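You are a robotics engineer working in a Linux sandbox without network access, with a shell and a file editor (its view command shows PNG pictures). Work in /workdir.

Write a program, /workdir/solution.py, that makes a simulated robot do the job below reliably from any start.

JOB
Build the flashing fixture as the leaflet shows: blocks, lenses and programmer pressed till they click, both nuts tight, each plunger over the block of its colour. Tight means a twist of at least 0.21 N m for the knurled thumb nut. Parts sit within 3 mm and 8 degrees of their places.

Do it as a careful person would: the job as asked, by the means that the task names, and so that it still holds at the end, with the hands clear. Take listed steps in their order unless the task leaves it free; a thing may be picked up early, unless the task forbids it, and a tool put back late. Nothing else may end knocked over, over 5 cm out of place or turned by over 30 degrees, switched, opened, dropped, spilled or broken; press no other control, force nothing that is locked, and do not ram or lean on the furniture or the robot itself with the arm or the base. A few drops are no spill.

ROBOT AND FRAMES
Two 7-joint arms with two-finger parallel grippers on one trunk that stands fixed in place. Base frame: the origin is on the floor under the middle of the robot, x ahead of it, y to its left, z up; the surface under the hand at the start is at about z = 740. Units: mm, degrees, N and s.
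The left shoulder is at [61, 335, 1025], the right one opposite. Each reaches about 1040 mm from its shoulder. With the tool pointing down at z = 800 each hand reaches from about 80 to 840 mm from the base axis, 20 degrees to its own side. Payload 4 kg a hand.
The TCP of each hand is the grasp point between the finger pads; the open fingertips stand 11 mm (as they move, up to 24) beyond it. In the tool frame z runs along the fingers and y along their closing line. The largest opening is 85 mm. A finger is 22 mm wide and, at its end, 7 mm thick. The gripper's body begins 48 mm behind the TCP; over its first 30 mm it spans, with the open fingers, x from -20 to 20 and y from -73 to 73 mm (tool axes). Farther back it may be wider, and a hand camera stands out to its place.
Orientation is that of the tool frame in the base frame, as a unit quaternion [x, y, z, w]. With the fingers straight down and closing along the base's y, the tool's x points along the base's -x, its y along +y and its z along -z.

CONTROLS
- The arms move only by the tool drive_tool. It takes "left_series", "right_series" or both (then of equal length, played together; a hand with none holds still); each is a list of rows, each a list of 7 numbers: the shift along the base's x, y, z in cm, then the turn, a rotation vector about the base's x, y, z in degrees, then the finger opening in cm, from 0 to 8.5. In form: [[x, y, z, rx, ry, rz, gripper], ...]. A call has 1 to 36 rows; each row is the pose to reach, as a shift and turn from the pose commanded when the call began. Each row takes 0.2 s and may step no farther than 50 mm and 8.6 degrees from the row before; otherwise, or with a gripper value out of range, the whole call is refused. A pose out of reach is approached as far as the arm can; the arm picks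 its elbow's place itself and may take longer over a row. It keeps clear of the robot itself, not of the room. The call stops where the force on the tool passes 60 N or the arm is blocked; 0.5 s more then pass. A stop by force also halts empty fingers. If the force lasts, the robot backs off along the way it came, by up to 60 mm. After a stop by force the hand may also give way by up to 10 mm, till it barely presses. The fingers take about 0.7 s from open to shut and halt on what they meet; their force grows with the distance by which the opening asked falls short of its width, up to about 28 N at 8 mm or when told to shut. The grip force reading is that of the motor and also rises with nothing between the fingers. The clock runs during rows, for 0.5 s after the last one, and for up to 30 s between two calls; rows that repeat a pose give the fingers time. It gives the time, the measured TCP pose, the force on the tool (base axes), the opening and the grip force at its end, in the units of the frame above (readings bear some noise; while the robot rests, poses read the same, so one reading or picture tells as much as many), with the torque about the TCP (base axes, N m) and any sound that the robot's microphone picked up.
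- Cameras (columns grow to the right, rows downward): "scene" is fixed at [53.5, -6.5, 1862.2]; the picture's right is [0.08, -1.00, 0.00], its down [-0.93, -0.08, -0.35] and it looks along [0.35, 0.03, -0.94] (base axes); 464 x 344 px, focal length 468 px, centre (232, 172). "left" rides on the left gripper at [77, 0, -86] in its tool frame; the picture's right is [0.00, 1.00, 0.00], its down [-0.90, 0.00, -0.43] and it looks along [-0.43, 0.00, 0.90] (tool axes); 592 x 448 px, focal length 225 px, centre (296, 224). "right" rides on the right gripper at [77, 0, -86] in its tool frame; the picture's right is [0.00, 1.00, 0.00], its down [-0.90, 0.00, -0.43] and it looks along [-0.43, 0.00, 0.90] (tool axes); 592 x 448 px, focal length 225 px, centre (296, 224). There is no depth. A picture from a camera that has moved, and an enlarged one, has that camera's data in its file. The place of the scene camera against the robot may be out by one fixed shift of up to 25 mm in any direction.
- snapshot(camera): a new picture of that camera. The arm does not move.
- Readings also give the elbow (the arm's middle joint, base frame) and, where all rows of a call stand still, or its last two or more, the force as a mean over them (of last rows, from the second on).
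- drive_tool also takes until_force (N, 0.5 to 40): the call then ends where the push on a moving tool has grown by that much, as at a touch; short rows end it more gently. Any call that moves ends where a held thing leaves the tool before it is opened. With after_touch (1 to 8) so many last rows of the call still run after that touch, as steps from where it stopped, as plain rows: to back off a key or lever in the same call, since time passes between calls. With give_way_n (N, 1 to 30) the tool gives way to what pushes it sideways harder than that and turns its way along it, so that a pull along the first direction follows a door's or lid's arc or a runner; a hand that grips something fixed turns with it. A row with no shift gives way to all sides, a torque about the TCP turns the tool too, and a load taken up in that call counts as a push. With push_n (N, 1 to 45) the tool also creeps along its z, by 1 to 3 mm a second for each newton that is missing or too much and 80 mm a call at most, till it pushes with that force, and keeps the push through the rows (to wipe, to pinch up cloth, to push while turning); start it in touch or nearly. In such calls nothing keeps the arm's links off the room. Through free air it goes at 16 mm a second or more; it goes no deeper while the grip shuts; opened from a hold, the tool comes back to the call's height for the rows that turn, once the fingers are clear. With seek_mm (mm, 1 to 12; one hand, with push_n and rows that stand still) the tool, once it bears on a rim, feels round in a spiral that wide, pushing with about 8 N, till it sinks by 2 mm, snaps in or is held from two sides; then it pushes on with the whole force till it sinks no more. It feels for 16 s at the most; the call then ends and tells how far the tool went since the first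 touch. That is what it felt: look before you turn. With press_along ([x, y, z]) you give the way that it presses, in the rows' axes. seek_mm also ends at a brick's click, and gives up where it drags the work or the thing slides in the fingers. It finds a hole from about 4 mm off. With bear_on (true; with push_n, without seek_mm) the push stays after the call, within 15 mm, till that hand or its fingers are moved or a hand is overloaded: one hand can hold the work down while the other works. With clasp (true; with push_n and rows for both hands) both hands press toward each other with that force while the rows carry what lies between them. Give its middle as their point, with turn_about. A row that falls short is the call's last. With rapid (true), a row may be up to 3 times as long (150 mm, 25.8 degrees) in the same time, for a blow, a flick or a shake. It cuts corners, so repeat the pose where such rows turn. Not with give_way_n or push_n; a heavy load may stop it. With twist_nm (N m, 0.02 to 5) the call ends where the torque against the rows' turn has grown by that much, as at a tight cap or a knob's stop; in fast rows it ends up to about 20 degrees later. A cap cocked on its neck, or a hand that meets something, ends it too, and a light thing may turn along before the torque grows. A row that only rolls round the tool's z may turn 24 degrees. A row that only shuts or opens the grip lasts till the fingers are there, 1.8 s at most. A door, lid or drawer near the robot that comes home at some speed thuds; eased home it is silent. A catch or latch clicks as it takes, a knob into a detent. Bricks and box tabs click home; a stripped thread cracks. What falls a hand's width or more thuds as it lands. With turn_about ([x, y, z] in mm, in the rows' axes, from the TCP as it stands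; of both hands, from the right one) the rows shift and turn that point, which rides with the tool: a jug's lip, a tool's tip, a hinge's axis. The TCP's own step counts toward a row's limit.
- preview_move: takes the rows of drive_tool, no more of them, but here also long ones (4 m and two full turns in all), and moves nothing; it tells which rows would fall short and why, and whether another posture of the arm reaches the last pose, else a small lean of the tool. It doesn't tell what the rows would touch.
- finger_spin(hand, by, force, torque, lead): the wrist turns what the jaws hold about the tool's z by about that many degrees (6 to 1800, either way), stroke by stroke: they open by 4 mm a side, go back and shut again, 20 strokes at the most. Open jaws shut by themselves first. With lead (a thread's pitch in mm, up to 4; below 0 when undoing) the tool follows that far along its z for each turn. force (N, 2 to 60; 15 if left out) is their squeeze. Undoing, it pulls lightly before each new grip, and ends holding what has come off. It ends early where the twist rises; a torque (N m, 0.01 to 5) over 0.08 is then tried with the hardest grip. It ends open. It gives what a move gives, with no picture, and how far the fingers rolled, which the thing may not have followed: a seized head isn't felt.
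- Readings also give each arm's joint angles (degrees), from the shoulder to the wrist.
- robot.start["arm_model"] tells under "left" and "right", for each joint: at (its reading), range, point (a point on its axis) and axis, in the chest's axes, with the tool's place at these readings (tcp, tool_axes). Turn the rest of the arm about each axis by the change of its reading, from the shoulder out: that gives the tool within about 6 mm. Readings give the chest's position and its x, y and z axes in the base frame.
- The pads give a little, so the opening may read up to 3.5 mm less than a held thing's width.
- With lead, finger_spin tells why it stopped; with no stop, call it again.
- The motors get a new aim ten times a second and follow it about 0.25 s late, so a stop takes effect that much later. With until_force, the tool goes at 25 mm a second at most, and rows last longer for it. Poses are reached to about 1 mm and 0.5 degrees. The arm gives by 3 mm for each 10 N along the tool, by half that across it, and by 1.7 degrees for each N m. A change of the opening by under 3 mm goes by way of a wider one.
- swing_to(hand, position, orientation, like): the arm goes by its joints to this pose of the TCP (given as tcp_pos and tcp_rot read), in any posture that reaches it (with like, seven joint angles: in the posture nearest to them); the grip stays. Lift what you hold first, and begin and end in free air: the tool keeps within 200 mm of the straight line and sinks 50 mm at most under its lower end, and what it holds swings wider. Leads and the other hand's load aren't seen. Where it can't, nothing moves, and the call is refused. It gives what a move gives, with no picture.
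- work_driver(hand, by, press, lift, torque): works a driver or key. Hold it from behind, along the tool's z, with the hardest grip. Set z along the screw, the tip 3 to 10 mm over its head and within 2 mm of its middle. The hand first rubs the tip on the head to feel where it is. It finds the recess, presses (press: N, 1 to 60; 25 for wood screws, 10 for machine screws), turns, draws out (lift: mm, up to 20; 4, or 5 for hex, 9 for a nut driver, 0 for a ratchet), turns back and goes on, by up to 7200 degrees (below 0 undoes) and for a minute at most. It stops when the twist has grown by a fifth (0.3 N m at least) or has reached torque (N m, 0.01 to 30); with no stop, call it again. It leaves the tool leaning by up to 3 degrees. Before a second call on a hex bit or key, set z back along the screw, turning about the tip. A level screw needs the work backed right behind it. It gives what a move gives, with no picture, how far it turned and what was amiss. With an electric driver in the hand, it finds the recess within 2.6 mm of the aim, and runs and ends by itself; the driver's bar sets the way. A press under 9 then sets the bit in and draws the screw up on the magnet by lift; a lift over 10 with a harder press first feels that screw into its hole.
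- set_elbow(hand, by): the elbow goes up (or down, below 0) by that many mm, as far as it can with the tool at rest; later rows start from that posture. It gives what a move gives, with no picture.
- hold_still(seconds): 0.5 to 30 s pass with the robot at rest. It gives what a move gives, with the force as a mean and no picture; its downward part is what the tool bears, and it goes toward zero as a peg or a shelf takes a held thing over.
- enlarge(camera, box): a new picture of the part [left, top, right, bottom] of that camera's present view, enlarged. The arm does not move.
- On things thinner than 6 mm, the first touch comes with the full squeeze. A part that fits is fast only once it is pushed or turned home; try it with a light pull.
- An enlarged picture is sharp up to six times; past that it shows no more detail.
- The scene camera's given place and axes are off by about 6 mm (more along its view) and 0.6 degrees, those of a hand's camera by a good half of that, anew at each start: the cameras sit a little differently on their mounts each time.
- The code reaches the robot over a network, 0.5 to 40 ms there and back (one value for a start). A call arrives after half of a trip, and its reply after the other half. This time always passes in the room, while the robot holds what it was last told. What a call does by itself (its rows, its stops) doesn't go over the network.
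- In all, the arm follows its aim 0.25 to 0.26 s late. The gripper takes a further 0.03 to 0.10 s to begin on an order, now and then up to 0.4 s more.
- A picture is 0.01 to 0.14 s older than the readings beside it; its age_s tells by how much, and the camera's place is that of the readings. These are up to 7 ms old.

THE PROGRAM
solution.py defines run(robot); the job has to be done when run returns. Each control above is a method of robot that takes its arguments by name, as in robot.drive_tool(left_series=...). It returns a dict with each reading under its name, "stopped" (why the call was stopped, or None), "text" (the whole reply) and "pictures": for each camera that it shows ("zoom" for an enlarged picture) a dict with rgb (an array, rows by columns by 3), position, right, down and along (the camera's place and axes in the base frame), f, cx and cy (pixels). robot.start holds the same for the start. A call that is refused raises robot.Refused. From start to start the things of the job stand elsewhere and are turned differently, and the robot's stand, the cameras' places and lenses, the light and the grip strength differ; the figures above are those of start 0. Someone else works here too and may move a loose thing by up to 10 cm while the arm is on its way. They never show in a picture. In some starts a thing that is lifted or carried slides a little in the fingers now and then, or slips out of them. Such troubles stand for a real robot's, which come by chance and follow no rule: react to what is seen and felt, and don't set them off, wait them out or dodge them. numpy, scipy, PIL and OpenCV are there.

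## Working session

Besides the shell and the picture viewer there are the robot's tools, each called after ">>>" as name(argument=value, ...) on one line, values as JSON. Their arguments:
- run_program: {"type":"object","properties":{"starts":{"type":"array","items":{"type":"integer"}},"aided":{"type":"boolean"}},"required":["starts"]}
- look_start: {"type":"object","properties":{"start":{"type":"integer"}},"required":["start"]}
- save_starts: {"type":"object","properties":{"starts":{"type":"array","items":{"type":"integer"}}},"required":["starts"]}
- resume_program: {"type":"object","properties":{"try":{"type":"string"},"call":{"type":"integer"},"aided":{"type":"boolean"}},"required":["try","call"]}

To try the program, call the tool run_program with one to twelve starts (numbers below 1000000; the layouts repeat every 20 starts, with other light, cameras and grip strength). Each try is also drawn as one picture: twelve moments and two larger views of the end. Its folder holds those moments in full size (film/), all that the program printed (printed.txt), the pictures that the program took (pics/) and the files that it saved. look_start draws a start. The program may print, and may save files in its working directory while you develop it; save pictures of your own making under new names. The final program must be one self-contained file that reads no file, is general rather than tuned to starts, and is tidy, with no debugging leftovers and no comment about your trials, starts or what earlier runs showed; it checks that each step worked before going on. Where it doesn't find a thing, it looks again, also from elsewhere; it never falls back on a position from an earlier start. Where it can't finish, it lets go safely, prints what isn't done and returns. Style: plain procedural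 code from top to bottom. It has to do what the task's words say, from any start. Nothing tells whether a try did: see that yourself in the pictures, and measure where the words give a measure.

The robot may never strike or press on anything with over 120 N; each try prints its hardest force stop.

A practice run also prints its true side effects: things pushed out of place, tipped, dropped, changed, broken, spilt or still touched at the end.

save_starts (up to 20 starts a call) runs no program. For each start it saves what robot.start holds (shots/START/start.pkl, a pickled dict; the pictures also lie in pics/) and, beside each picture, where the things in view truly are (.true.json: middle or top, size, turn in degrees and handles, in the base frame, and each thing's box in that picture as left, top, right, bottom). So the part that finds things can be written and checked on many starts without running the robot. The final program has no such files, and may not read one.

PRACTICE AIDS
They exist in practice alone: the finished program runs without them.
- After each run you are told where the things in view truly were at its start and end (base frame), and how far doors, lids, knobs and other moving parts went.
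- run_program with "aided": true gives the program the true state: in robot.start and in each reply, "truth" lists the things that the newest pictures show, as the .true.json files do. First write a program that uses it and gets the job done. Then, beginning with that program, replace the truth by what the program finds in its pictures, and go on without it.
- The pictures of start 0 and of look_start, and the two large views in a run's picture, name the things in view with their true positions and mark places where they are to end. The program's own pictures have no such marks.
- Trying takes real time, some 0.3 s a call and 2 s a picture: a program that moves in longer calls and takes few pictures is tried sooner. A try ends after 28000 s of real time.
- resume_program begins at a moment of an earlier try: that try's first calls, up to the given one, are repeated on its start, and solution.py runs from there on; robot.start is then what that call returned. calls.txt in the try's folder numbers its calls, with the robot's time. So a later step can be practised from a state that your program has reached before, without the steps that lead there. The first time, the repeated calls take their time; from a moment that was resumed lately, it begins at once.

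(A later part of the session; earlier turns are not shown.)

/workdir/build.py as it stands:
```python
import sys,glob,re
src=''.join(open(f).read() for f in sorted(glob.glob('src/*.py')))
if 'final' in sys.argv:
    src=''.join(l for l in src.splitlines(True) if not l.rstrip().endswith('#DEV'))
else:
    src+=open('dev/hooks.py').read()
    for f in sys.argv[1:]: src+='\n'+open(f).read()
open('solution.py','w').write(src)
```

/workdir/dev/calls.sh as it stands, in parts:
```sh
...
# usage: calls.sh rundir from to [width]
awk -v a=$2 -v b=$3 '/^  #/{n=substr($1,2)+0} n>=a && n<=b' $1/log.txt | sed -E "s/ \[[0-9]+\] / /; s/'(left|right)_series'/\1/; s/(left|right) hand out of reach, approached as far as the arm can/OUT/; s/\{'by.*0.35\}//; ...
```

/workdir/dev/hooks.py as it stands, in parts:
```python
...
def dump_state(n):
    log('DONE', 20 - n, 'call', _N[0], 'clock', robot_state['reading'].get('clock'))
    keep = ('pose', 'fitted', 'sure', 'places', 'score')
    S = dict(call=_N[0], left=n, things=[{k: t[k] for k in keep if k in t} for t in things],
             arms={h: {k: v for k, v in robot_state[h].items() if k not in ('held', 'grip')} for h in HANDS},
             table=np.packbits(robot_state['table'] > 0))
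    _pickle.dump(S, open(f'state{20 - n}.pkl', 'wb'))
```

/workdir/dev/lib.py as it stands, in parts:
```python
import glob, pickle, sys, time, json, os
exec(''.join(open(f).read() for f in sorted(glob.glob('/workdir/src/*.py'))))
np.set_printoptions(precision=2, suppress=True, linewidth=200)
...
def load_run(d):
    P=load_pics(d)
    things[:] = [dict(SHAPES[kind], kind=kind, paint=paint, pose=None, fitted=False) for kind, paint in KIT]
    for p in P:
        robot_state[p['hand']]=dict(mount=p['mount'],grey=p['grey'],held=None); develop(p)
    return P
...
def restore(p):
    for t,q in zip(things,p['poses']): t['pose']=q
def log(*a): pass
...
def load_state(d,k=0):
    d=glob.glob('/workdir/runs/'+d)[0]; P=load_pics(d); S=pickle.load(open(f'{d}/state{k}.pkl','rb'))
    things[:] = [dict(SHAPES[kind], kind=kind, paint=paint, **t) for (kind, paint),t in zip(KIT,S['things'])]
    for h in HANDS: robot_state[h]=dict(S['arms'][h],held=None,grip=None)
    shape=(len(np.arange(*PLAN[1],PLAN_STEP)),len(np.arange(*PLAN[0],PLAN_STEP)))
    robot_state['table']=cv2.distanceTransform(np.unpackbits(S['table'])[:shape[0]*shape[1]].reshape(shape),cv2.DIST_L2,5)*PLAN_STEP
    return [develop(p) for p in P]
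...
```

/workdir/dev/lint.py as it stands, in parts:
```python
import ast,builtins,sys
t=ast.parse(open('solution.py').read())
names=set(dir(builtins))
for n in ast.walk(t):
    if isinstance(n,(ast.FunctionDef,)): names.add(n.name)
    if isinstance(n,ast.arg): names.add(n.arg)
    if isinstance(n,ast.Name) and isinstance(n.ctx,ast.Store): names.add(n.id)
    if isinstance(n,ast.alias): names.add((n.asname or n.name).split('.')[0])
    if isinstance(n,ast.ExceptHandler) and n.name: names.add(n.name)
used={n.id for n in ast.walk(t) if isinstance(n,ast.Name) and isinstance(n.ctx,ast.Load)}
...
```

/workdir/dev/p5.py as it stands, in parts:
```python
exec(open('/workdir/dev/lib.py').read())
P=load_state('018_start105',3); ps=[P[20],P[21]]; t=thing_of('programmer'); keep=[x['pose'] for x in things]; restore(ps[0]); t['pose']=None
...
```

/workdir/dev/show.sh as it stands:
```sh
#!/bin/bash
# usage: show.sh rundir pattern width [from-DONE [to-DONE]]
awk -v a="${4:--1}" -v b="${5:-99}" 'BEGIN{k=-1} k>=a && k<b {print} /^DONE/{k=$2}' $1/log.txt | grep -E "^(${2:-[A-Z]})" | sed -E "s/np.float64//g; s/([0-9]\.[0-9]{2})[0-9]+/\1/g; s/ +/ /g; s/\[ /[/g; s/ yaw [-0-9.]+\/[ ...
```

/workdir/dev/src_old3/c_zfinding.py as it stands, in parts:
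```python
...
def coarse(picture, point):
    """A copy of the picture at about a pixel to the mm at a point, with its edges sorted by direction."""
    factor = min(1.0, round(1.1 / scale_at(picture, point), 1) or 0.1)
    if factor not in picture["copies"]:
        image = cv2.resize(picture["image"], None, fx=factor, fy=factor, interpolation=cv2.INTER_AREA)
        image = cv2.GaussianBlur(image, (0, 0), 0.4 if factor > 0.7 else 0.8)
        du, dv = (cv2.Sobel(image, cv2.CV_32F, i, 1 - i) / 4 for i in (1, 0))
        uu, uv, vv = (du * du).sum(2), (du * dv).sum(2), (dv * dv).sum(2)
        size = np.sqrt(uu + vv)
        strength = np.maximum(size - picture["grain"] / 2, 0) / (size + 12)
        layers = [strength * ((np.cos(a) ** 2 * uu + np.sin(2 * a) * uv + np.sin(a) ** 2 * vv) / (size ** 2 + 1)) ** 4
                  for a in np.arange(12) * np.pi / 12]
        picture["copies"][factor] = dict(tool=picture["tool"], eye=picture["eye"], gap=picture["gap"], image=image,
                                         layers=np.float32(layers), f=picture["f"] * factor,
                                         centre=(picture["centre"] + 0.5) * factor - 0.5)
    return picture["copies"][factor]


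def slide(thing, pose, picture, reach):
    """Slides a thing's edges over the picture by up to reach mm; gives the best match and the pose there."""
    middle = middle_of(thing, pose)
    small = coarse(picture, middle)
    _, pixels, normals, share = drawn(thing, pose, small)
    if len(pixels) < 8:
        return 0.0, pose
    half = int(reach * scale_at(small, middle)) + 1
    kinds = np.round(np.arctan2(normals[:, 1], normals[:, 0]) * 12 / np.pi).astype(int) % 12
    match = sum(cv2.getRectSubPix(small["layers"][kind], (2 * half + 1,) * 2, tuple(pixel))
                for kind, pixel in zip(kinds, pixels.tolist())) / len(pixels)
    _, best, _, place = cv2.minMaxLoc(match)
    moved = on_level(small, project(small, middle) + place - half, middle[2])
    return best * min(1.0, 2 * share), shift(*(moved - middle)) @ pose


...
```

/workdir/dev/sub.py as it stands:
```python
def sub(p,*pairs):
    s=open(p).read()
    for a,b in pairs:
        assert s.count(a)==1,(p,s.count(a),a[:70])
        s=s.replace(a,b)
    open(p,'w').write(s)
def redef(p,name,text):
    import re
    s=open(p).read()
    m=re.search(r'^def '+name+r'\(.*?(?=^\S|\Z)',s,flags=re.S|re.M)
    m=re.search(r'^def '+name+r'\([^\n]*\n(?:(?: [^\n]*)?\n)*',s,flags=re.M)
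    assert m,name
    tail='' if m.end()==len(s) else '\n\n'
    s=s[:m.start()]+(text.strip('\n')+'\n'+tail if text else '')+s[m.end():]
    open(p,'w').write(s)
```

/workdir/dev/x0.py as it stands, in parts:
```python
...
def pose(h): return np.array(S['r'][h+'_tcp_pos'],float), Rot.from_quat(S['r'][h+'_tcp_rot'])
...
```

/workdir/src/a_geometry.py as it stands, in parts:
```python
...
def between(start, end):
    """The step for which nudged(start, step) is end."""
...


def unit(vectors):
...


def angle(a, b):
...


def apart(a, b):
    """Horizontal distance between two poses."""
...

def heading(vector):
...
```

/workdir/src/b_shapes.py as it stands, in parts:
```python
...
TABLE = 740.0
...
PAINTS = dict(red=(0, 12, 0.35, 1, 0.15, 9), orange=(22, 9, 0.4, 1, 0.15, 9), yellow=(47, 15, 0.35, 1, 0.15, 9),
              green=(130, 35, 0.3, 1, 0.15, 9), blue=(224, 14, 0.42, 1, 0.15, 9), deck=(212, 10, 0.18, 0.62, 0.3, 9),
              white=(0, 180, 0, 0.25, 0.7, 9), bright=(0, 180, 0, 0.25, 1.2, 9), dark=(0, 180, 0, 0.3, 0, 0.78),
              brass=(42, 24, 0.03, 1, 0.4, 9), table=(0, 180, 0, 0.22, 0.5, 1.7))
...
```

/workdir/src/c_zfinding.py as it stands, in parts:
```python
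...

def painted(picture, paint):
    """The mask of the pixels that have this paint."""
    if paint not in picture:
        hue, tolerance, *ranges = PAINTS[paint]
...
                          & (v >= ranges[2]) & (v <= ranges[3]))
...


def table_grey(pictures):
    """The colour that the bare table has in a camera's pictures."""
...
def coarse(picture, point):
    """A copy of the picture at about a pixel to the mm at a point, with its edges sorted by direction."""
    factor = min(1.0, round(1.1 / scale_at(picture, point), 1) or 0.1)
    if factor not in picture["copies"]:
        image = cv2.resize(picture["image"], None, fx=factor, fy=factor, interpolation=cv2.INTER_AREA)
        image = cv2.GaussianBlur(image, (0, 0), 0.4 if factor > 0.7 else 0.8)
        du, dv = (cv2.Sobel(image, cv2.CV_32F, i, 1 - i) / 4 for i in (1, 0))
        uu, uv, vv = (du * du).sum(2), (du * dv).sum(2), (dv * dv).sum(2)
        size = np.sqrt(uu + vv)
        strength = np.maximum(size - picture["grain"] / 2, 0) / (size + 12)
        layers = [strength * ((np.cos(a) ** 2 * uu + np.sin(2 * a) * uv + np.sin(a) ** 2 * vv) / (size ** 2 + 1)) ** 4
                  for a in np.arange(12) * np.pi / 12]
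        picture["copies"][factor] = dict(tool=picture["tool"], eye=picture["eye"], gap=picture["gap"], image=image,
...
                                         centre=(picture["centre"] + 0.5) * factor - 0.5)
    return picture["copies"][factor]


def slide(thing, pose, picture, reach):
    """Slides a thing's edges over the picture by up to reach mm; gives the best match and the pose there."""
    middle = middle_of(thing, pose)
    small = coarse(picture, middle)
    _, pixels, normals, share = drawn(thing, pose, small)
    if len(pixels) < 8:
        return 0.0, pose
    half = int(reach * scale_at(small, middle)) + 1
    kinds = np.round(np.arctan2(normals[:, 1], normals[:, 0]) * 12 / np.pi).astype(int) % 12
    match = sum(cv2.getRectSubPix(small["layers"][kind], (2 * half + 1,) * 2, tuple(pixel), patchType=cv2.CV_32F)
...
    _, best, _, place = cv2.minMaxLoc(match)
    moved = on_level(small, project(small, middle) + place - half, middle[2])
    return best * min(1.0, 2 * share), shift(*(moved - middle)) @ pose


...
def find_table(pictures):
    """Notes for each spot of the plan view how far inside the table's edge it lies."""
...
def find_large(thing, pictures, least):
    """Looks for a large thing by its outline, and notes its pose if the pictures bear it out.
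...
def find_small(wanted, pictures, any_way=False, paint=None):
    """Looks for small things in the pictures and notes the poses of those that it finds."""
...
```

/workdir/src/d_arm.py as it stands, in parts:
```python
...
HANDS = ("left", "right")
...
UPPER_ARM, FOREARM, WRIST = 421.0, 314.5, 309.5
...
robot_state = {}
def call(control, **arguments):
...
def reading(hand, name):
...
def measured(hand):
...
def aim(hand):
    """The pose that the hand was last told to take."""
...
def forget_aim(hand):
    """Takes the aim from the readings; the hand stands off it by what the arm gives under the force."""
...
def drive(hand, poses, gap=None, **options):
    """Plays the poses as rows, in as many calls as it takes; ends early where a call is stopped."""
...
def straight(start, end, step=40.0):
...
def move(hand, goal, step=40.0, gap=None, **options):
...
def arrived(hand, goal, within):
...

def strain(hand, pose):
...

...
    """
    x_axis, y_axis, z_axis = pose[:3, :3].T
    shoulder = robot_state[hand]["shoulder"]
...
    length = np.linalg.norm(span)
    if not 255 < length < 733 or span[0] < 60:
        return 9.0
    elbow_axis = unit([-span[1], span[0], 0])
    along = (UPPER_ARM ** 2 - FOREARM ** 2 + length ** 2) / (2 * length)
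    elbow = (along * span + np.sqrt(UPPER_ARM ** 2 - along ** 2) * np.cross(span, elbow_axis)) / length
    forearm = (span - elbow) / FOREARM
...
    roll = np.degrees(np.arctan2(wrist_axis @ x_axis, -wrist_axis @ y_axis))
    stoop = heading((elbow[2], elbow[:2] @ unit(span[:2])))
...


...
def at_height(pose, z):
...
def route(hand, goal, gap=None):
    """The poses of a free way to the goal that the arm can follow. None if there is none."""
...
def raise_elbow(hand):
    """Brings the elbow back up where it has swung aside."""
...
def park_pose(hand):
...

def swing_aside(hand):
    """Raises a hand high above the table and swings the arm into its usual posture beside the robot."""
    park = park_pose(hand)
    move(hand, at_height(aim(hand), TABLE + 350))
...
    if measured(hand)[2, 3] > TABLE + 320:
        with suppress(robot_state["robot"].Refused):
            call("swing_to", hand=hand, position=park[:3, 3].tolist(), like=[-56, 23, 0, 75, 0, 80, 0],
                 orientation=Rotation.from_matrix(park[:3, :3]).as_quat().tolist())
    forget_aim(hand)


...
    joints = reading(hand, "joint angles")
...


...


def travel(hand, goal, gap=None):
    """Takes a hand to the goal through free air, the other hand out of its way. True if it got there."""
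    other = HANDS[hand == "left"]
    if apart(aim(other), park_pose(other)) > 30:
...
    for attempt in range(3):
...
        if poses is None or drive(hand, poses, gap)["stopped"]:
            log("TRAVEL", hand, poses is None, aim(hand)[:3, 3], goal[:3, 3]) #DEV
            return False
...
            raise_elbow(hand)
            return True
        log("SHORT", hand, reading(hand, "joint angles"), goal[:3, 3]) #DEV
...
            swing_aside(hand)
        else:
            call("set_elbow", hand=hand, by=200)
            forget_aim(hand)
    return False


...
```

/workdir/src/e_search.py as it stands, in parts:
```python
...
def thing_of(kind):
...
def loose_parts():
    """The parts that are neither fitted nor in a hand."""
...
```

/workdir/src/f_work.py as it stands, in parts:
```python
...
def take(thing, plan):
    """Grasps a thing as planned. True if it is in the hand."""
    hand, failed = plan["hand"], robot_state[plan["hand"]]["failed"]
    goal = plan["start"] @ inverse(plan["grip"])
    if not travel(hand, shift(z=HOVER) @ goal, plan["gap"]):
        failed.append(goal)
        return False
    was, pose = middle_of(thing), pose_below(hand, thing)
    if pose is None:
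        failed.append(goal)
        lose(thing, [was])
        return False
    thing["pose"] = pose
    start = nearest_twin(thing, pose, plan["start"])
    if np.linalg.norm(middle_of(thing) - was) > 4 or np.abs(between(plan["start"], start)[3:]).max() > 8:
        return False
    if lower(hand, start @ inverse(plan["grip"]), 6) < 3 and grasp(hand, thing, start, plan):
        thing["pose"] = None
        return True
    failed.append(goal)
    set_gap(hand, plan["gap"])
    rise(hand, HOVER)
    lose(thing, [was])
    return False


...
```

```bash
cd /workdir; export OMP_NUM_THREADS=1 OPENBLAS_NUM_THREADS=1; grep -n "def swing_aside" -A12 src/d_arm.py | head -14; cat > /tmp/ed5.py <<'EOF'
exec(open('dev/sub.py').read())
redef('src/d_arm.py','strain','''def strain(hand, pose):
    """How near the arm comes to a joint's end or to the other arm in this pose: 0 is at ease, over 1 too near.

    The elbow is taken to be up, and the wrist to bend the usual way.
    """
    x_axis, y_axis, z_axis = pose[:3, :3].T
    shoulder = robot_state[hand]["shoulder"]
    span = pose[:3, 3] - WRIST * z_axis - shoulder
    length = np.linalg.norm(span)
    if not 255 < length < 733 or span[0] < 60:
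        return 9.0
    elbow_axis = unit([-span[1], span[0], 0])
    along = (UPPER_ARM ** 2 - FOREARM ** 2 + length ** 2) / (2 * length)
    elbow = (along * span + np.sqrt(UPPER_ARM ** 2 - along ** 2) * np.cross(span, elbow_axis)) / length
    forearm = (span - elbow) / FOREARM
    wrist_axis, bend = unit(np.cross(forearm, z_axis)), angle(forearm, z_axis)
    roll = np.degrees(np.arctan2(wrist_axis @ x_axis, -wrist_axis @ y_axis))
    stoop = heading((elbow[2], elbow[:2] @ unit(span[:2])))
    from_other = np.linalg.norm(span[:2] + (-20, 2.07 * shoulder[1]))
    return max(0.0, (length - 620) / 112, (340 - length) / 75, (22 - stoop) / 17, (bend - 85) / 28, (28 - bend) / 18,
               (abs(roll) - 100) / 62, (angle(wrist_axis, elbow_axis) - 45) / 33, (175 - from_other) / 45)
''')
redef('src/d_arm.py','swing_aside','''def swing_aside(hand):
    """Raises a hand high above the table and swings the arm into its usual posture beside the robot."""
    park = park_pose(hand)
    move(hand, at_height(aim(hand), TABLE + 350))
    if measured(hand)[2, 3] < TABLE + 320:
        drive(hand, route(hand, park) or [aim(hand)])
    if measured(hand)[2, 3] > TABLE + 320:
        with suppress(robot_state["robot"].Refused):
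            call("swing_to", hand=hand, position=park[:3, 3].tolist(), like=[-56, 23, 0, 75, 0, 80, 0],
                 orientation=Rotation.from_matrix(park[:3, :3]).as_quat().tolist())
    forget_aim(hand)


def twisted(hand):
    """Whether the arm's shoulder or wrist has turned over."""
    joints = reading(hand, "joint angles")
    return joints[1] < 0 or abs(joints[0]) > 130 or joints[5] < 0 or abs(joints[4]) > 125


def go_back(hand, poses):
    """Takes a hand that fell short back along the poses by which it came."""
    last = int(np.argmin([np.linalg.norm(between(aim(hand), pose) * (1, 1, 1, 5, 5, 5)) for pose in poses]))
    back = poses[:max(last, 1)][::-1]
    drive(hand, straight(aim(hand), back[0]) + back[1:])
''')
redef('src/d_arm.py','travel','''def travel(hand, goal, gap=None):
    """Takes a hand to the goal through free air, the other hand out of its way. True if it got there."""
    other = HANDS[hand == "left"]
    if apart(aim(other), park_pose(other)) > 30:
        drive(other, route(other, park_pose(other)) or [aim(other)])
        if twisted(other) or not arrived(other, park_pose(other), 30):
            log("PARK", other, reading(other, "joint angles")) #DEV
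            swing_aside(other)
    for attempt in range(3):
        start, poses = aim(hand), route(hand, goal, gap)
        if poses is None or drive(hand, poses, gap)["stopped"]:
            log("TRAVEL", hand, poses is None, aim(hand)[:3, 3], goal[:3, 3]) #DEV
            return False
        if arrived(hand, goal, 8) and (attempt == 2 or not twisted(hand)):
            raise_elbow(hand)
            return True
        log("SHORT", hand, reading(hand, "joint angles"), goal[:3, 3]) #DEV
        go_back(hand, [start] + poses)
        if attempt or twisted(hand):
            swing_aside(hand)
        else:
            call("set_elbow", hand=hand, by=200)
            forget_aim(hand)
    return False
''')
redef('src/c_zfinding.py','painted','''def painted(picture, paint):
    """The mask of the pixels that have this paint."""
    if paint not in picture:
        hue, tolerance, *ranges = PAINTS[paint]
        h, s, v = cv2.split(cv2.cvtColor(picture["image"] / robot_state[picture["hand"]]["grey"], cv2.COLOR_RGB2HSV))
        picture[paint] = ((np.abs((h - hue + 180) % 360 - 180) <= tolerance) & (s >= ranges[0]) & (s <= ranges[1])
                          & (v >= ranges[2]) & (v <= ranges[3]))
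    return np.float32(picture[paint])
''')
sub('src/c_zfinding.py',
('layers=np.float32(layers),','layers=np.uint8(255 * np.array(layers)),'),
('''(2 * half + 1,) * 2, tuple(pixel))
                for kind, pixel in zip(kinds, pixels.tolist())) / len(pixels)''','''(2 * half + 1,) * 2, tuple(pixel), patchType=cv2.CV_32F)
                for kind, pixel in zip(kinds, pixels.tolist())) / (255 * len(pixels))'''))
EOF
python3 /tmp/ed5.py; cat > dev/m1.py <<'EOF'
exec(open('/workdir/dev/lib.py').read())
import resource
def mem(t): print(t, resource.getrusage(0).ru_maxrss//1024, 'MB', round(time.time()-t0),'s')
t0=time.time(); mem('start')
P=load_state('019_start102')[:12]; mem('loaded (all pictures)')
EOF
cat > dev/m1.py <<'EOF'
exec(open('/workdir/dev/lib.py').read())
import resource
def mem(t): print(t, resource.getrusage(0).ru_maxrss//1024, 'MB', round(time.time()-t0),'s')
t0=time.time(); mem('start')
P=load_run('runs/019_start112'); S=P[-1]; pictures=P[:12]; restore(S); mem('loaded')
for h in HANDS: robot_state[h]['grey']=table_grey([p for p in pictures if p['hand']==h])
for t in things: t.update(sure=False,places=[])
for kind, least in (("plate", 0.4), ("bar", 0.4), ("rack tray", 0.3), ("rail tray", 0.3), ("leaflet", 0.15)): find_large(thing_of(kind), pictures, least)
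mem('large'); find_table(pictures); mem('table')
find_small([thing for thing in loose_parts() if "surround" not in thing], pictures); mem('small')
print([round(float(t.get('score',0)),2) for t in things])
EOF
python3 dev/m1.py; sed 's#/workdir/dev/lib.py#/tmp/lib_old.py#' dev/m1.py > /tmp/m1_old.py; sed 's#/workdir/src/#/workdir/dev/src_old3/#' dev/lib.py > /tmp/lib_old.py; python3 /tmp/m1_old.py
```

```text
245:def swing_aside(hand):
246-    """Raises a hand high above the table and swings the arm into its usual posture beside the robot."""
247-    park = park_pose(hand)
248-    move(hand, at_height(aim(hand), TABLE + 350))
249-    if measured(hand)[2, 3] > TABLE + 320:
250-        with suppress(robot_state["robot"].Refused):
251-            call("swing_to", hand=hand, position=park[:3, 3].tolist(), like=[-56, 23, 0, 75, 0, 80, 0],
252-                 orientation=Rotation.from_matrix(park[:3, :3]).as_quat().tolist())
253-    forget_aim(hand)
254-
255-
256-def travel(hand, goal, gap=None):
257-    """Takes a hand to the goal through free air, the other hand out of its way. True if it got there."""
start 90 MB 0 s
loaded 170 MB 0 s
large 204 MB 9 s
table 207 MB 9 s
small 348 MB 28 s
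[0.0, 0.59, 0.53, 0.25, 0.52, 0.71, 0.53, 0.68, 0.54, 0.43, 0.45, 0.55, 0.47, 0.0, 0.59, 0.7, 0.66, 0.54, 0.49, 0.48, 0.63, 0.48, 0.51, 0.48]
start 90 MB 0 s
loaded 170 MB 0 s
large 270 MB 10 s
table 283 MB 10 s
small 602 MB 29 s
[0.0, 0.59, 0.53, 0.25, 0.52, 0.71, 0.53, 0.68, 0.54, 0.43, 0.45, 0.55, 0.47, 0.0, 0.59, 0.7, 0.66, 0.54, 0.49, 0.48, 0.63, 0.48, 0.51, 0.48]
```

```bash
cd /workdir; export OMP_NUM_THREADS=1 OPENBLAS_NUM_THREADS=1; grep -n 'picture\["copies"\]\[factor\] = ' -A3 src/c_zfinding.py; python3 - <<'EOF'
exec(open('dev/sub.py').read())
sub('src/c_zfinding.py',
('''        picture["copies"][factor] = dict(tool=picture["tool"], eye=picture["eye"], gap=picture["gap"], image=image,
                                         layers=np.uint8(255 * np.array(layers)), f=picture["f"] * factor,
                                         centre=(picture["centre"] + 0.5) * factor - 0.5)
''','''        layers = np.uint8(255 * np.array(layers))
        picture["copies"][factor] = dict(tool=picture["tool"], eye=picture["eye"], gap=picture["gap"], image=layers[0],
                                         layers=layers, f=picture["f"] * factor,
                                         centre=(picture["centre"] + 0.5) * factor - 0.5)
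'''))
EOF
python3 dev/m1.py | tail -2; timeout 540 python3 dev/p2.py | cut -c1-250
```

```text
60:        picture["copies"][factor] = dict(tool=picture["tool"], eye=picture["eye"], gap=picture["gap"], image=image,
61-                                         layers=np.uint8(255 * np.array(layers)), f=picture["f"] * factor,
62-                                         centre=(picture["centre"] + 0.5) * factor - 0.5)
63-    return picture["copies"][factor]
small 304 MB 27 s
[0.0, 0.59, 0.53, 0.25, 0.52, 0.71, 0.53, 0.68, 0.54, 0.43, 0.45, 0.55, 0.47, 0.0, 0.59, 0.7, 0.66, 0.54, 0.49, 0.48, 0.63, 0.48, 0.51, 0.48]
0: 840 rows 2 relays 21s
1: 804 rows 1 relays 35s
2: 755 rows 0 relays 19s
3: 798 rows 1 relays 32s
4: 774 rows 2 relays 41s
5: 685 rows 1 relays 28s
6: 695 rows 1 relays 17s
8: 766 rows 1 relays 19s
9: 639 rows 0 relays 16s
7: 815 rows 3 relays 58s
10: 748 rows 2 relays 33s
11: 741 rows 0 relays 19s
12: 870 rows 1 relays 39s
13: 779 rows 2 relays 47s
15: 674 rows 0 relays 18s
14: 707 rows 3 relays 62s
16: 753 rows 3 relays 47s
17: 780 rows 1 relays 52s
19: 736 rows 0 relays 20s
18: 818 rows 2 relays 53s
```

```bash
cd /workdir; f() { grep -v "^  pic" $1/log.txt | grep -B$3 -A$4 "$2" | sed -E "s/ \[[0-9]+\] / /; s/'(left|right)_series'/\1/; s/ j\[[^]]*\]//; s/, / /g; s/([0-9]\.[0-9]{2})[0-9]+/\1/g; s/ +/ /g; s/np.float64//g" | cut -c1-170; }; f runs/019_start108 "LOSE bush" 8 1; echo; f runs/019_start111 "LOSE red block" 9 0;  dev/show.sh runs/019_start111 'JOB|INSP|GRIP|PICK' 120 0 1; echo; for s in 102 106 108 111 113; do dev/show.sh runs/019_start$s 'SMALL|LARGE' 250; done;  dev/show.sh runs/019_start113 'JOB|FEED|HOME|END|INSP' 120 17
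```

```text
 #164 374.1 drive {right: 4} [445.1 155.7 859.4] F[-0.3 -0.1 -0.3] T0.0 g23.5/0.0
END red lens [0.09 0.07 0.58] [0.96 0.96 0.96 0.46 0.42] None
DONE 5 call 166 clock 375.3
JOB green lens click right 2.8 -1.5 [ 0. 0. 27.25 -0. -180. -0. ]
 #167 378.4 drive {right: 8} [275.8 201.6 832.1] F[-0.9 0.7 -0.4] T0.01 g31.9/0.0
PICK green lens [-0.23 -1.07 0. 0. -0. -0. ] 0.0 None
LOSE green lens [[276. 201. 748.]] None
 #170 382.4 drive {right: 9} [246.6 130.8 1004.0] F[-0.3 0.3 -0.2] T-0.01 g31.9/0.1
LOSE bush [[343. 173. 748.]] T[0.4 0.3 8. ] yaw 0.0/24.0 tilt 0.0/0
 #173 387.0 drive {right: 8} [277.9 69.2 863.7] F[-0.2 0.3 0.3] T0.01 g31.9/0.0

SMALL [('red plunger' (0.7)) ('yellow plunger' (0.65)) ('blue plunger' (0.7))]
DONE 0 call 69 clock 158.1
JOB red block click right 3.2 -1.5 [ 0. 0. 33.38 -0. -180. -0. ]
 #70 193.3 drive {left: 22} [321.8 718.4 1076.2] F[0.0 -0.1 0.3] T0.01 g85.4/0.1
 #71 198.9 drive {right: 22} [570.1 -247.1 841.0] F[0.5 -0.6 -0.5] T-0.01 g39.6/0.0
PICK red block [-0.26 -0.34 -0. -0. -0. 0.26] 0.99 T[-0.3 0. 0.4] yaw 43.2/-47.0 tilt 0.0/0
 #74 203.9 drive {right: 13 'until_force': 6} [570.6 -251.1 780.4] F[0.3 -0.2 0.5] T-0.03 g39.6/0.0
 #75 205.4 drive {right: 2} [570.5 -250.9 780.3] F[0.6 0.3 0.0] T0.01 g39.6/0.0
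 #76 207.0 drive {right: 4} [569.9 -250.6 843.9] F[0.6 0.5 0.6] T0.02 g39.6/0.1
LOSE red block [[ 570. -251. 757.]] T[-0.1 0.4 13.2] yaw 0.0/-47.0 tilt 0.0/0
JOB red block click right 3.2 -1.5 [0. 0. 33.38 -0. -180. -0. ]
PICK red block [-0.26 -0.34 -0. -0. -0. 0.26] 0.99 T[-0.3 0. 0.4]
INSPECT red block 3 ((0.99), (0.00), 'T[-0.2 0.2 0.4]')
JOB red block click right 4.7 -1.5 [0. 0. 33.38 -0. -180. -0. ]
PICK red block [-0.21 -0.16 -0.04 0. -0. 0.12] 0.99 T[-0.4 0. 0.4]
GRIP red block [0.04 -0.14 -0.01 -0. -0.03 0. ] 0.86

LARGE [(0.52), (0.65), (0.84), (0.32), (0.88), (0.81)]
SMALL [('red plunger', (0.69)), ('yellow plunger', (0.66)), ('blue plunger', (0.74))]
LARGE [(1.02), (0.71), (0.85), (0.78), (0.91), (0.99)]
SMALL [('red plunger', (0.66)), ('yellow plunger', (0.68)), ('blue plunger', (0.72)), ('ring', (0.87))]
LARGE [(0.94), (0.74), (0.84), (0.6), (0.99), (0.95)]
SMALL [('red plunger', (0.64)), ('yellow plunger', (0.73)), ('blue plunger', (0.56))]
LARGE [(0.9), (0.8), (0.9), (0.23), (1.0), (0.89)]
SMALL [('red plunger', (0.7)), ('yellow plunger', (0.65)), ('blue plunger', (0.7))]
LARGE [(0.72), (0.68), (0.86), (0.34), (0.95), (0.62)]
SMALL [('bar', (0.62)), ('red plunger', (0.63)), ('yellow plunger', (0.59)), ('blue plunger', (0.71))]
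INSPECT red plunger 3 ((0.85), (78.56), 'T[-0.5 -0.2 0.3] tilt 78.6/79')
JOB red plunger rest right 6.1 0.0 [-6.5 0. 20.97 0. 90. 0. ]
INSPECT red plunger 3 ((0.84), (78.97), 'T[-0.4 0.4 0.4] tilt 79.0/79')
JOB red plunger slide left 3.3 9.0 [5.32 0. 21.7 -0. -125. -0. ]
FEED 8.46 [0.3 -3.2 -0.7]
HOME True [-0.68 -0.4 8.47 -0.28 0.11 0.23] [0.3 -3.2 -0.7]
END red plunger [-0.03 -0.13 0.64] [0.97 0.97 0.3 0.29 0.39 0.23 0.2 0.1 0.18 0.2 0.21 0.11 0.14 0.09] T[-0. 0.8 0.4]
INSPECT yellow plunger 3 ((0.77), (78.74), 'T[0.2 0.3 0.3] tilt 78.7/79')
JOB yellow plunger slide right 6.8 6.0 [-4.97 0. 26. 0. 125. 0. ]
FEED 5.58 [0.1 0.1 0.1]
HOME True [0.05 -0.5 5.58 -0. 0.06 0. ] [0.1 0.1 0.1]
END yellow plunger [-0.1 -0.25 -0.67] [1. 0.98 0.75 0.49 0.45 0.43 0.42 0.35 0.26 0.22 0.21 0.26 0.17 0.17] T[-0. 0.4 -0
INSPECT blue plunger 3 ((0.90), (91.87), 'T[0.2 0.1 -0.5] tilt 91.9/92')
JOB blue plunger rest right 5.5 0.0 [-21.5 0. 21.07 -0. -90. -0. ]
INSPECT blue plunger 3 ((0.83), (79.12), 'T[-0.4 0.4 0.4] tilt 79.1/79')
JOB blue plunger slide left 3.4 9.0 [5.32 0. 21.7 -0. -125. -0. ]
FEED 9.38 [1.4 0.8 0.2]
HOME True [-0.04 0.32 9.38 -0.08 -0.11 -0.16] [1.4 0.8 0.2]
END blue plunger [-0.22 0.1 0.25] [0.92 0.92 0.28 0.25 0.29 0.22 0.17 0.17 0.15 0.17 0.17 0.13 0.07 0.13] T[-0.7 0.5 0.1
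```

View /workdir/runs/019_start113/film.png

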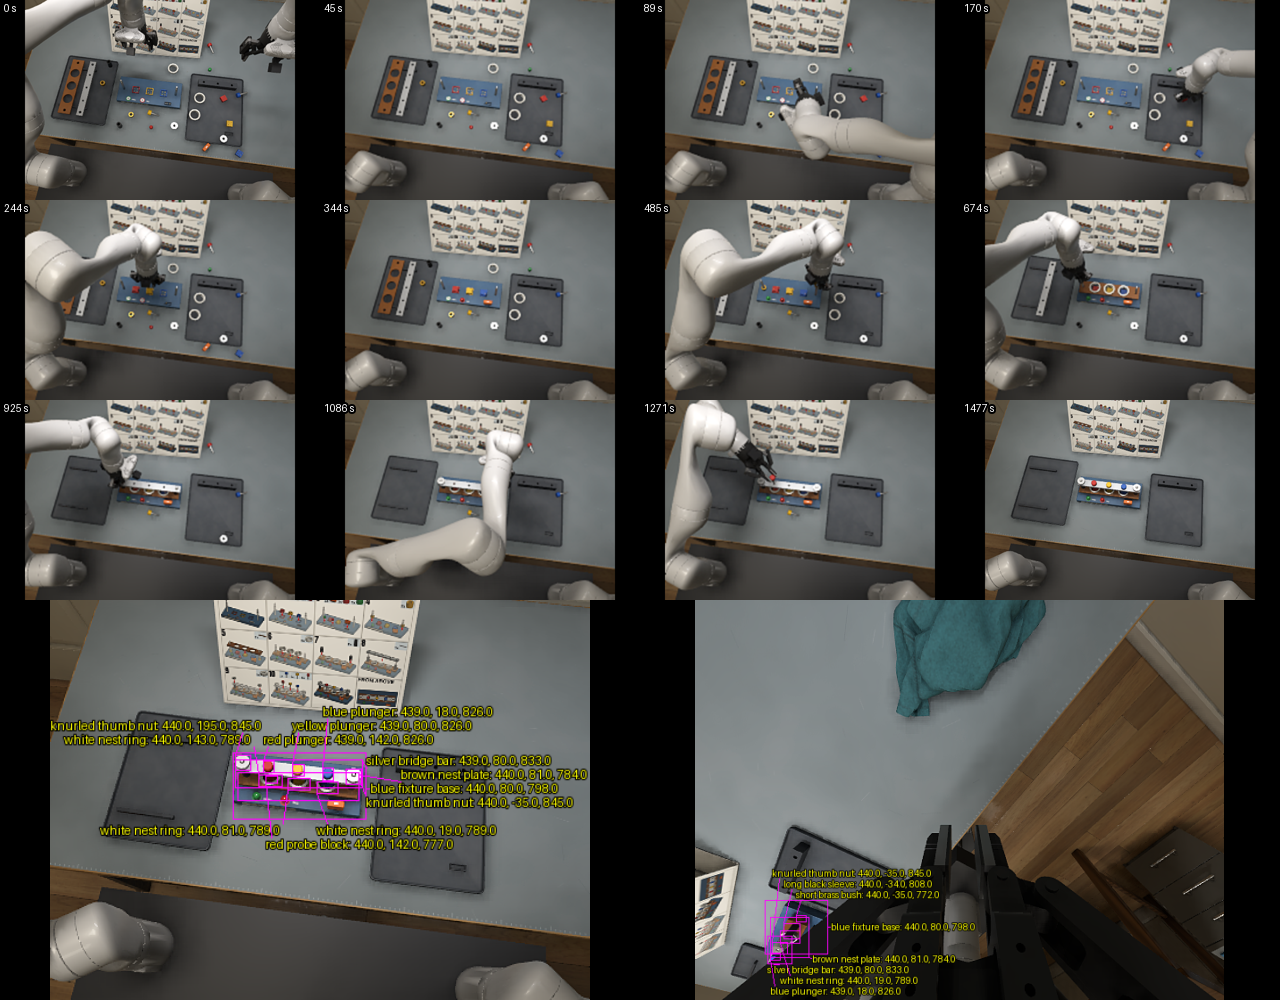

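```bash
cd /workdir; export OMP_NUM_THREADS=1 OPENBLAS_NUM_THREADS=1; python3 - <<'EOF'
exec(open('dev/sub.py').read())
sub('src/f_work.py',('''inverse(plan["grip"]), 6) < 3 and grasp''','''inverse(plan["grip"]), 6) < 4 and grasp'''))
sub('dev/hooks.py',("log('DONE', 20 - n, 'call', _N[0], 'clock', robot_state['reading'].get('clock'))","log('DONE', 20 - n, 'call', _N[0], 'clock', robot_state['reading'].get('clock'), 'MB', __import__('resource').getrusage(0).ru_maxrss // 1024)"))
EOF
python3 build.py; python3 dev/lint.py
rm -rf runs/015_* runs/016_* runs/017_*
```

```text
undefined set()
unused ['run', 'probe']
```

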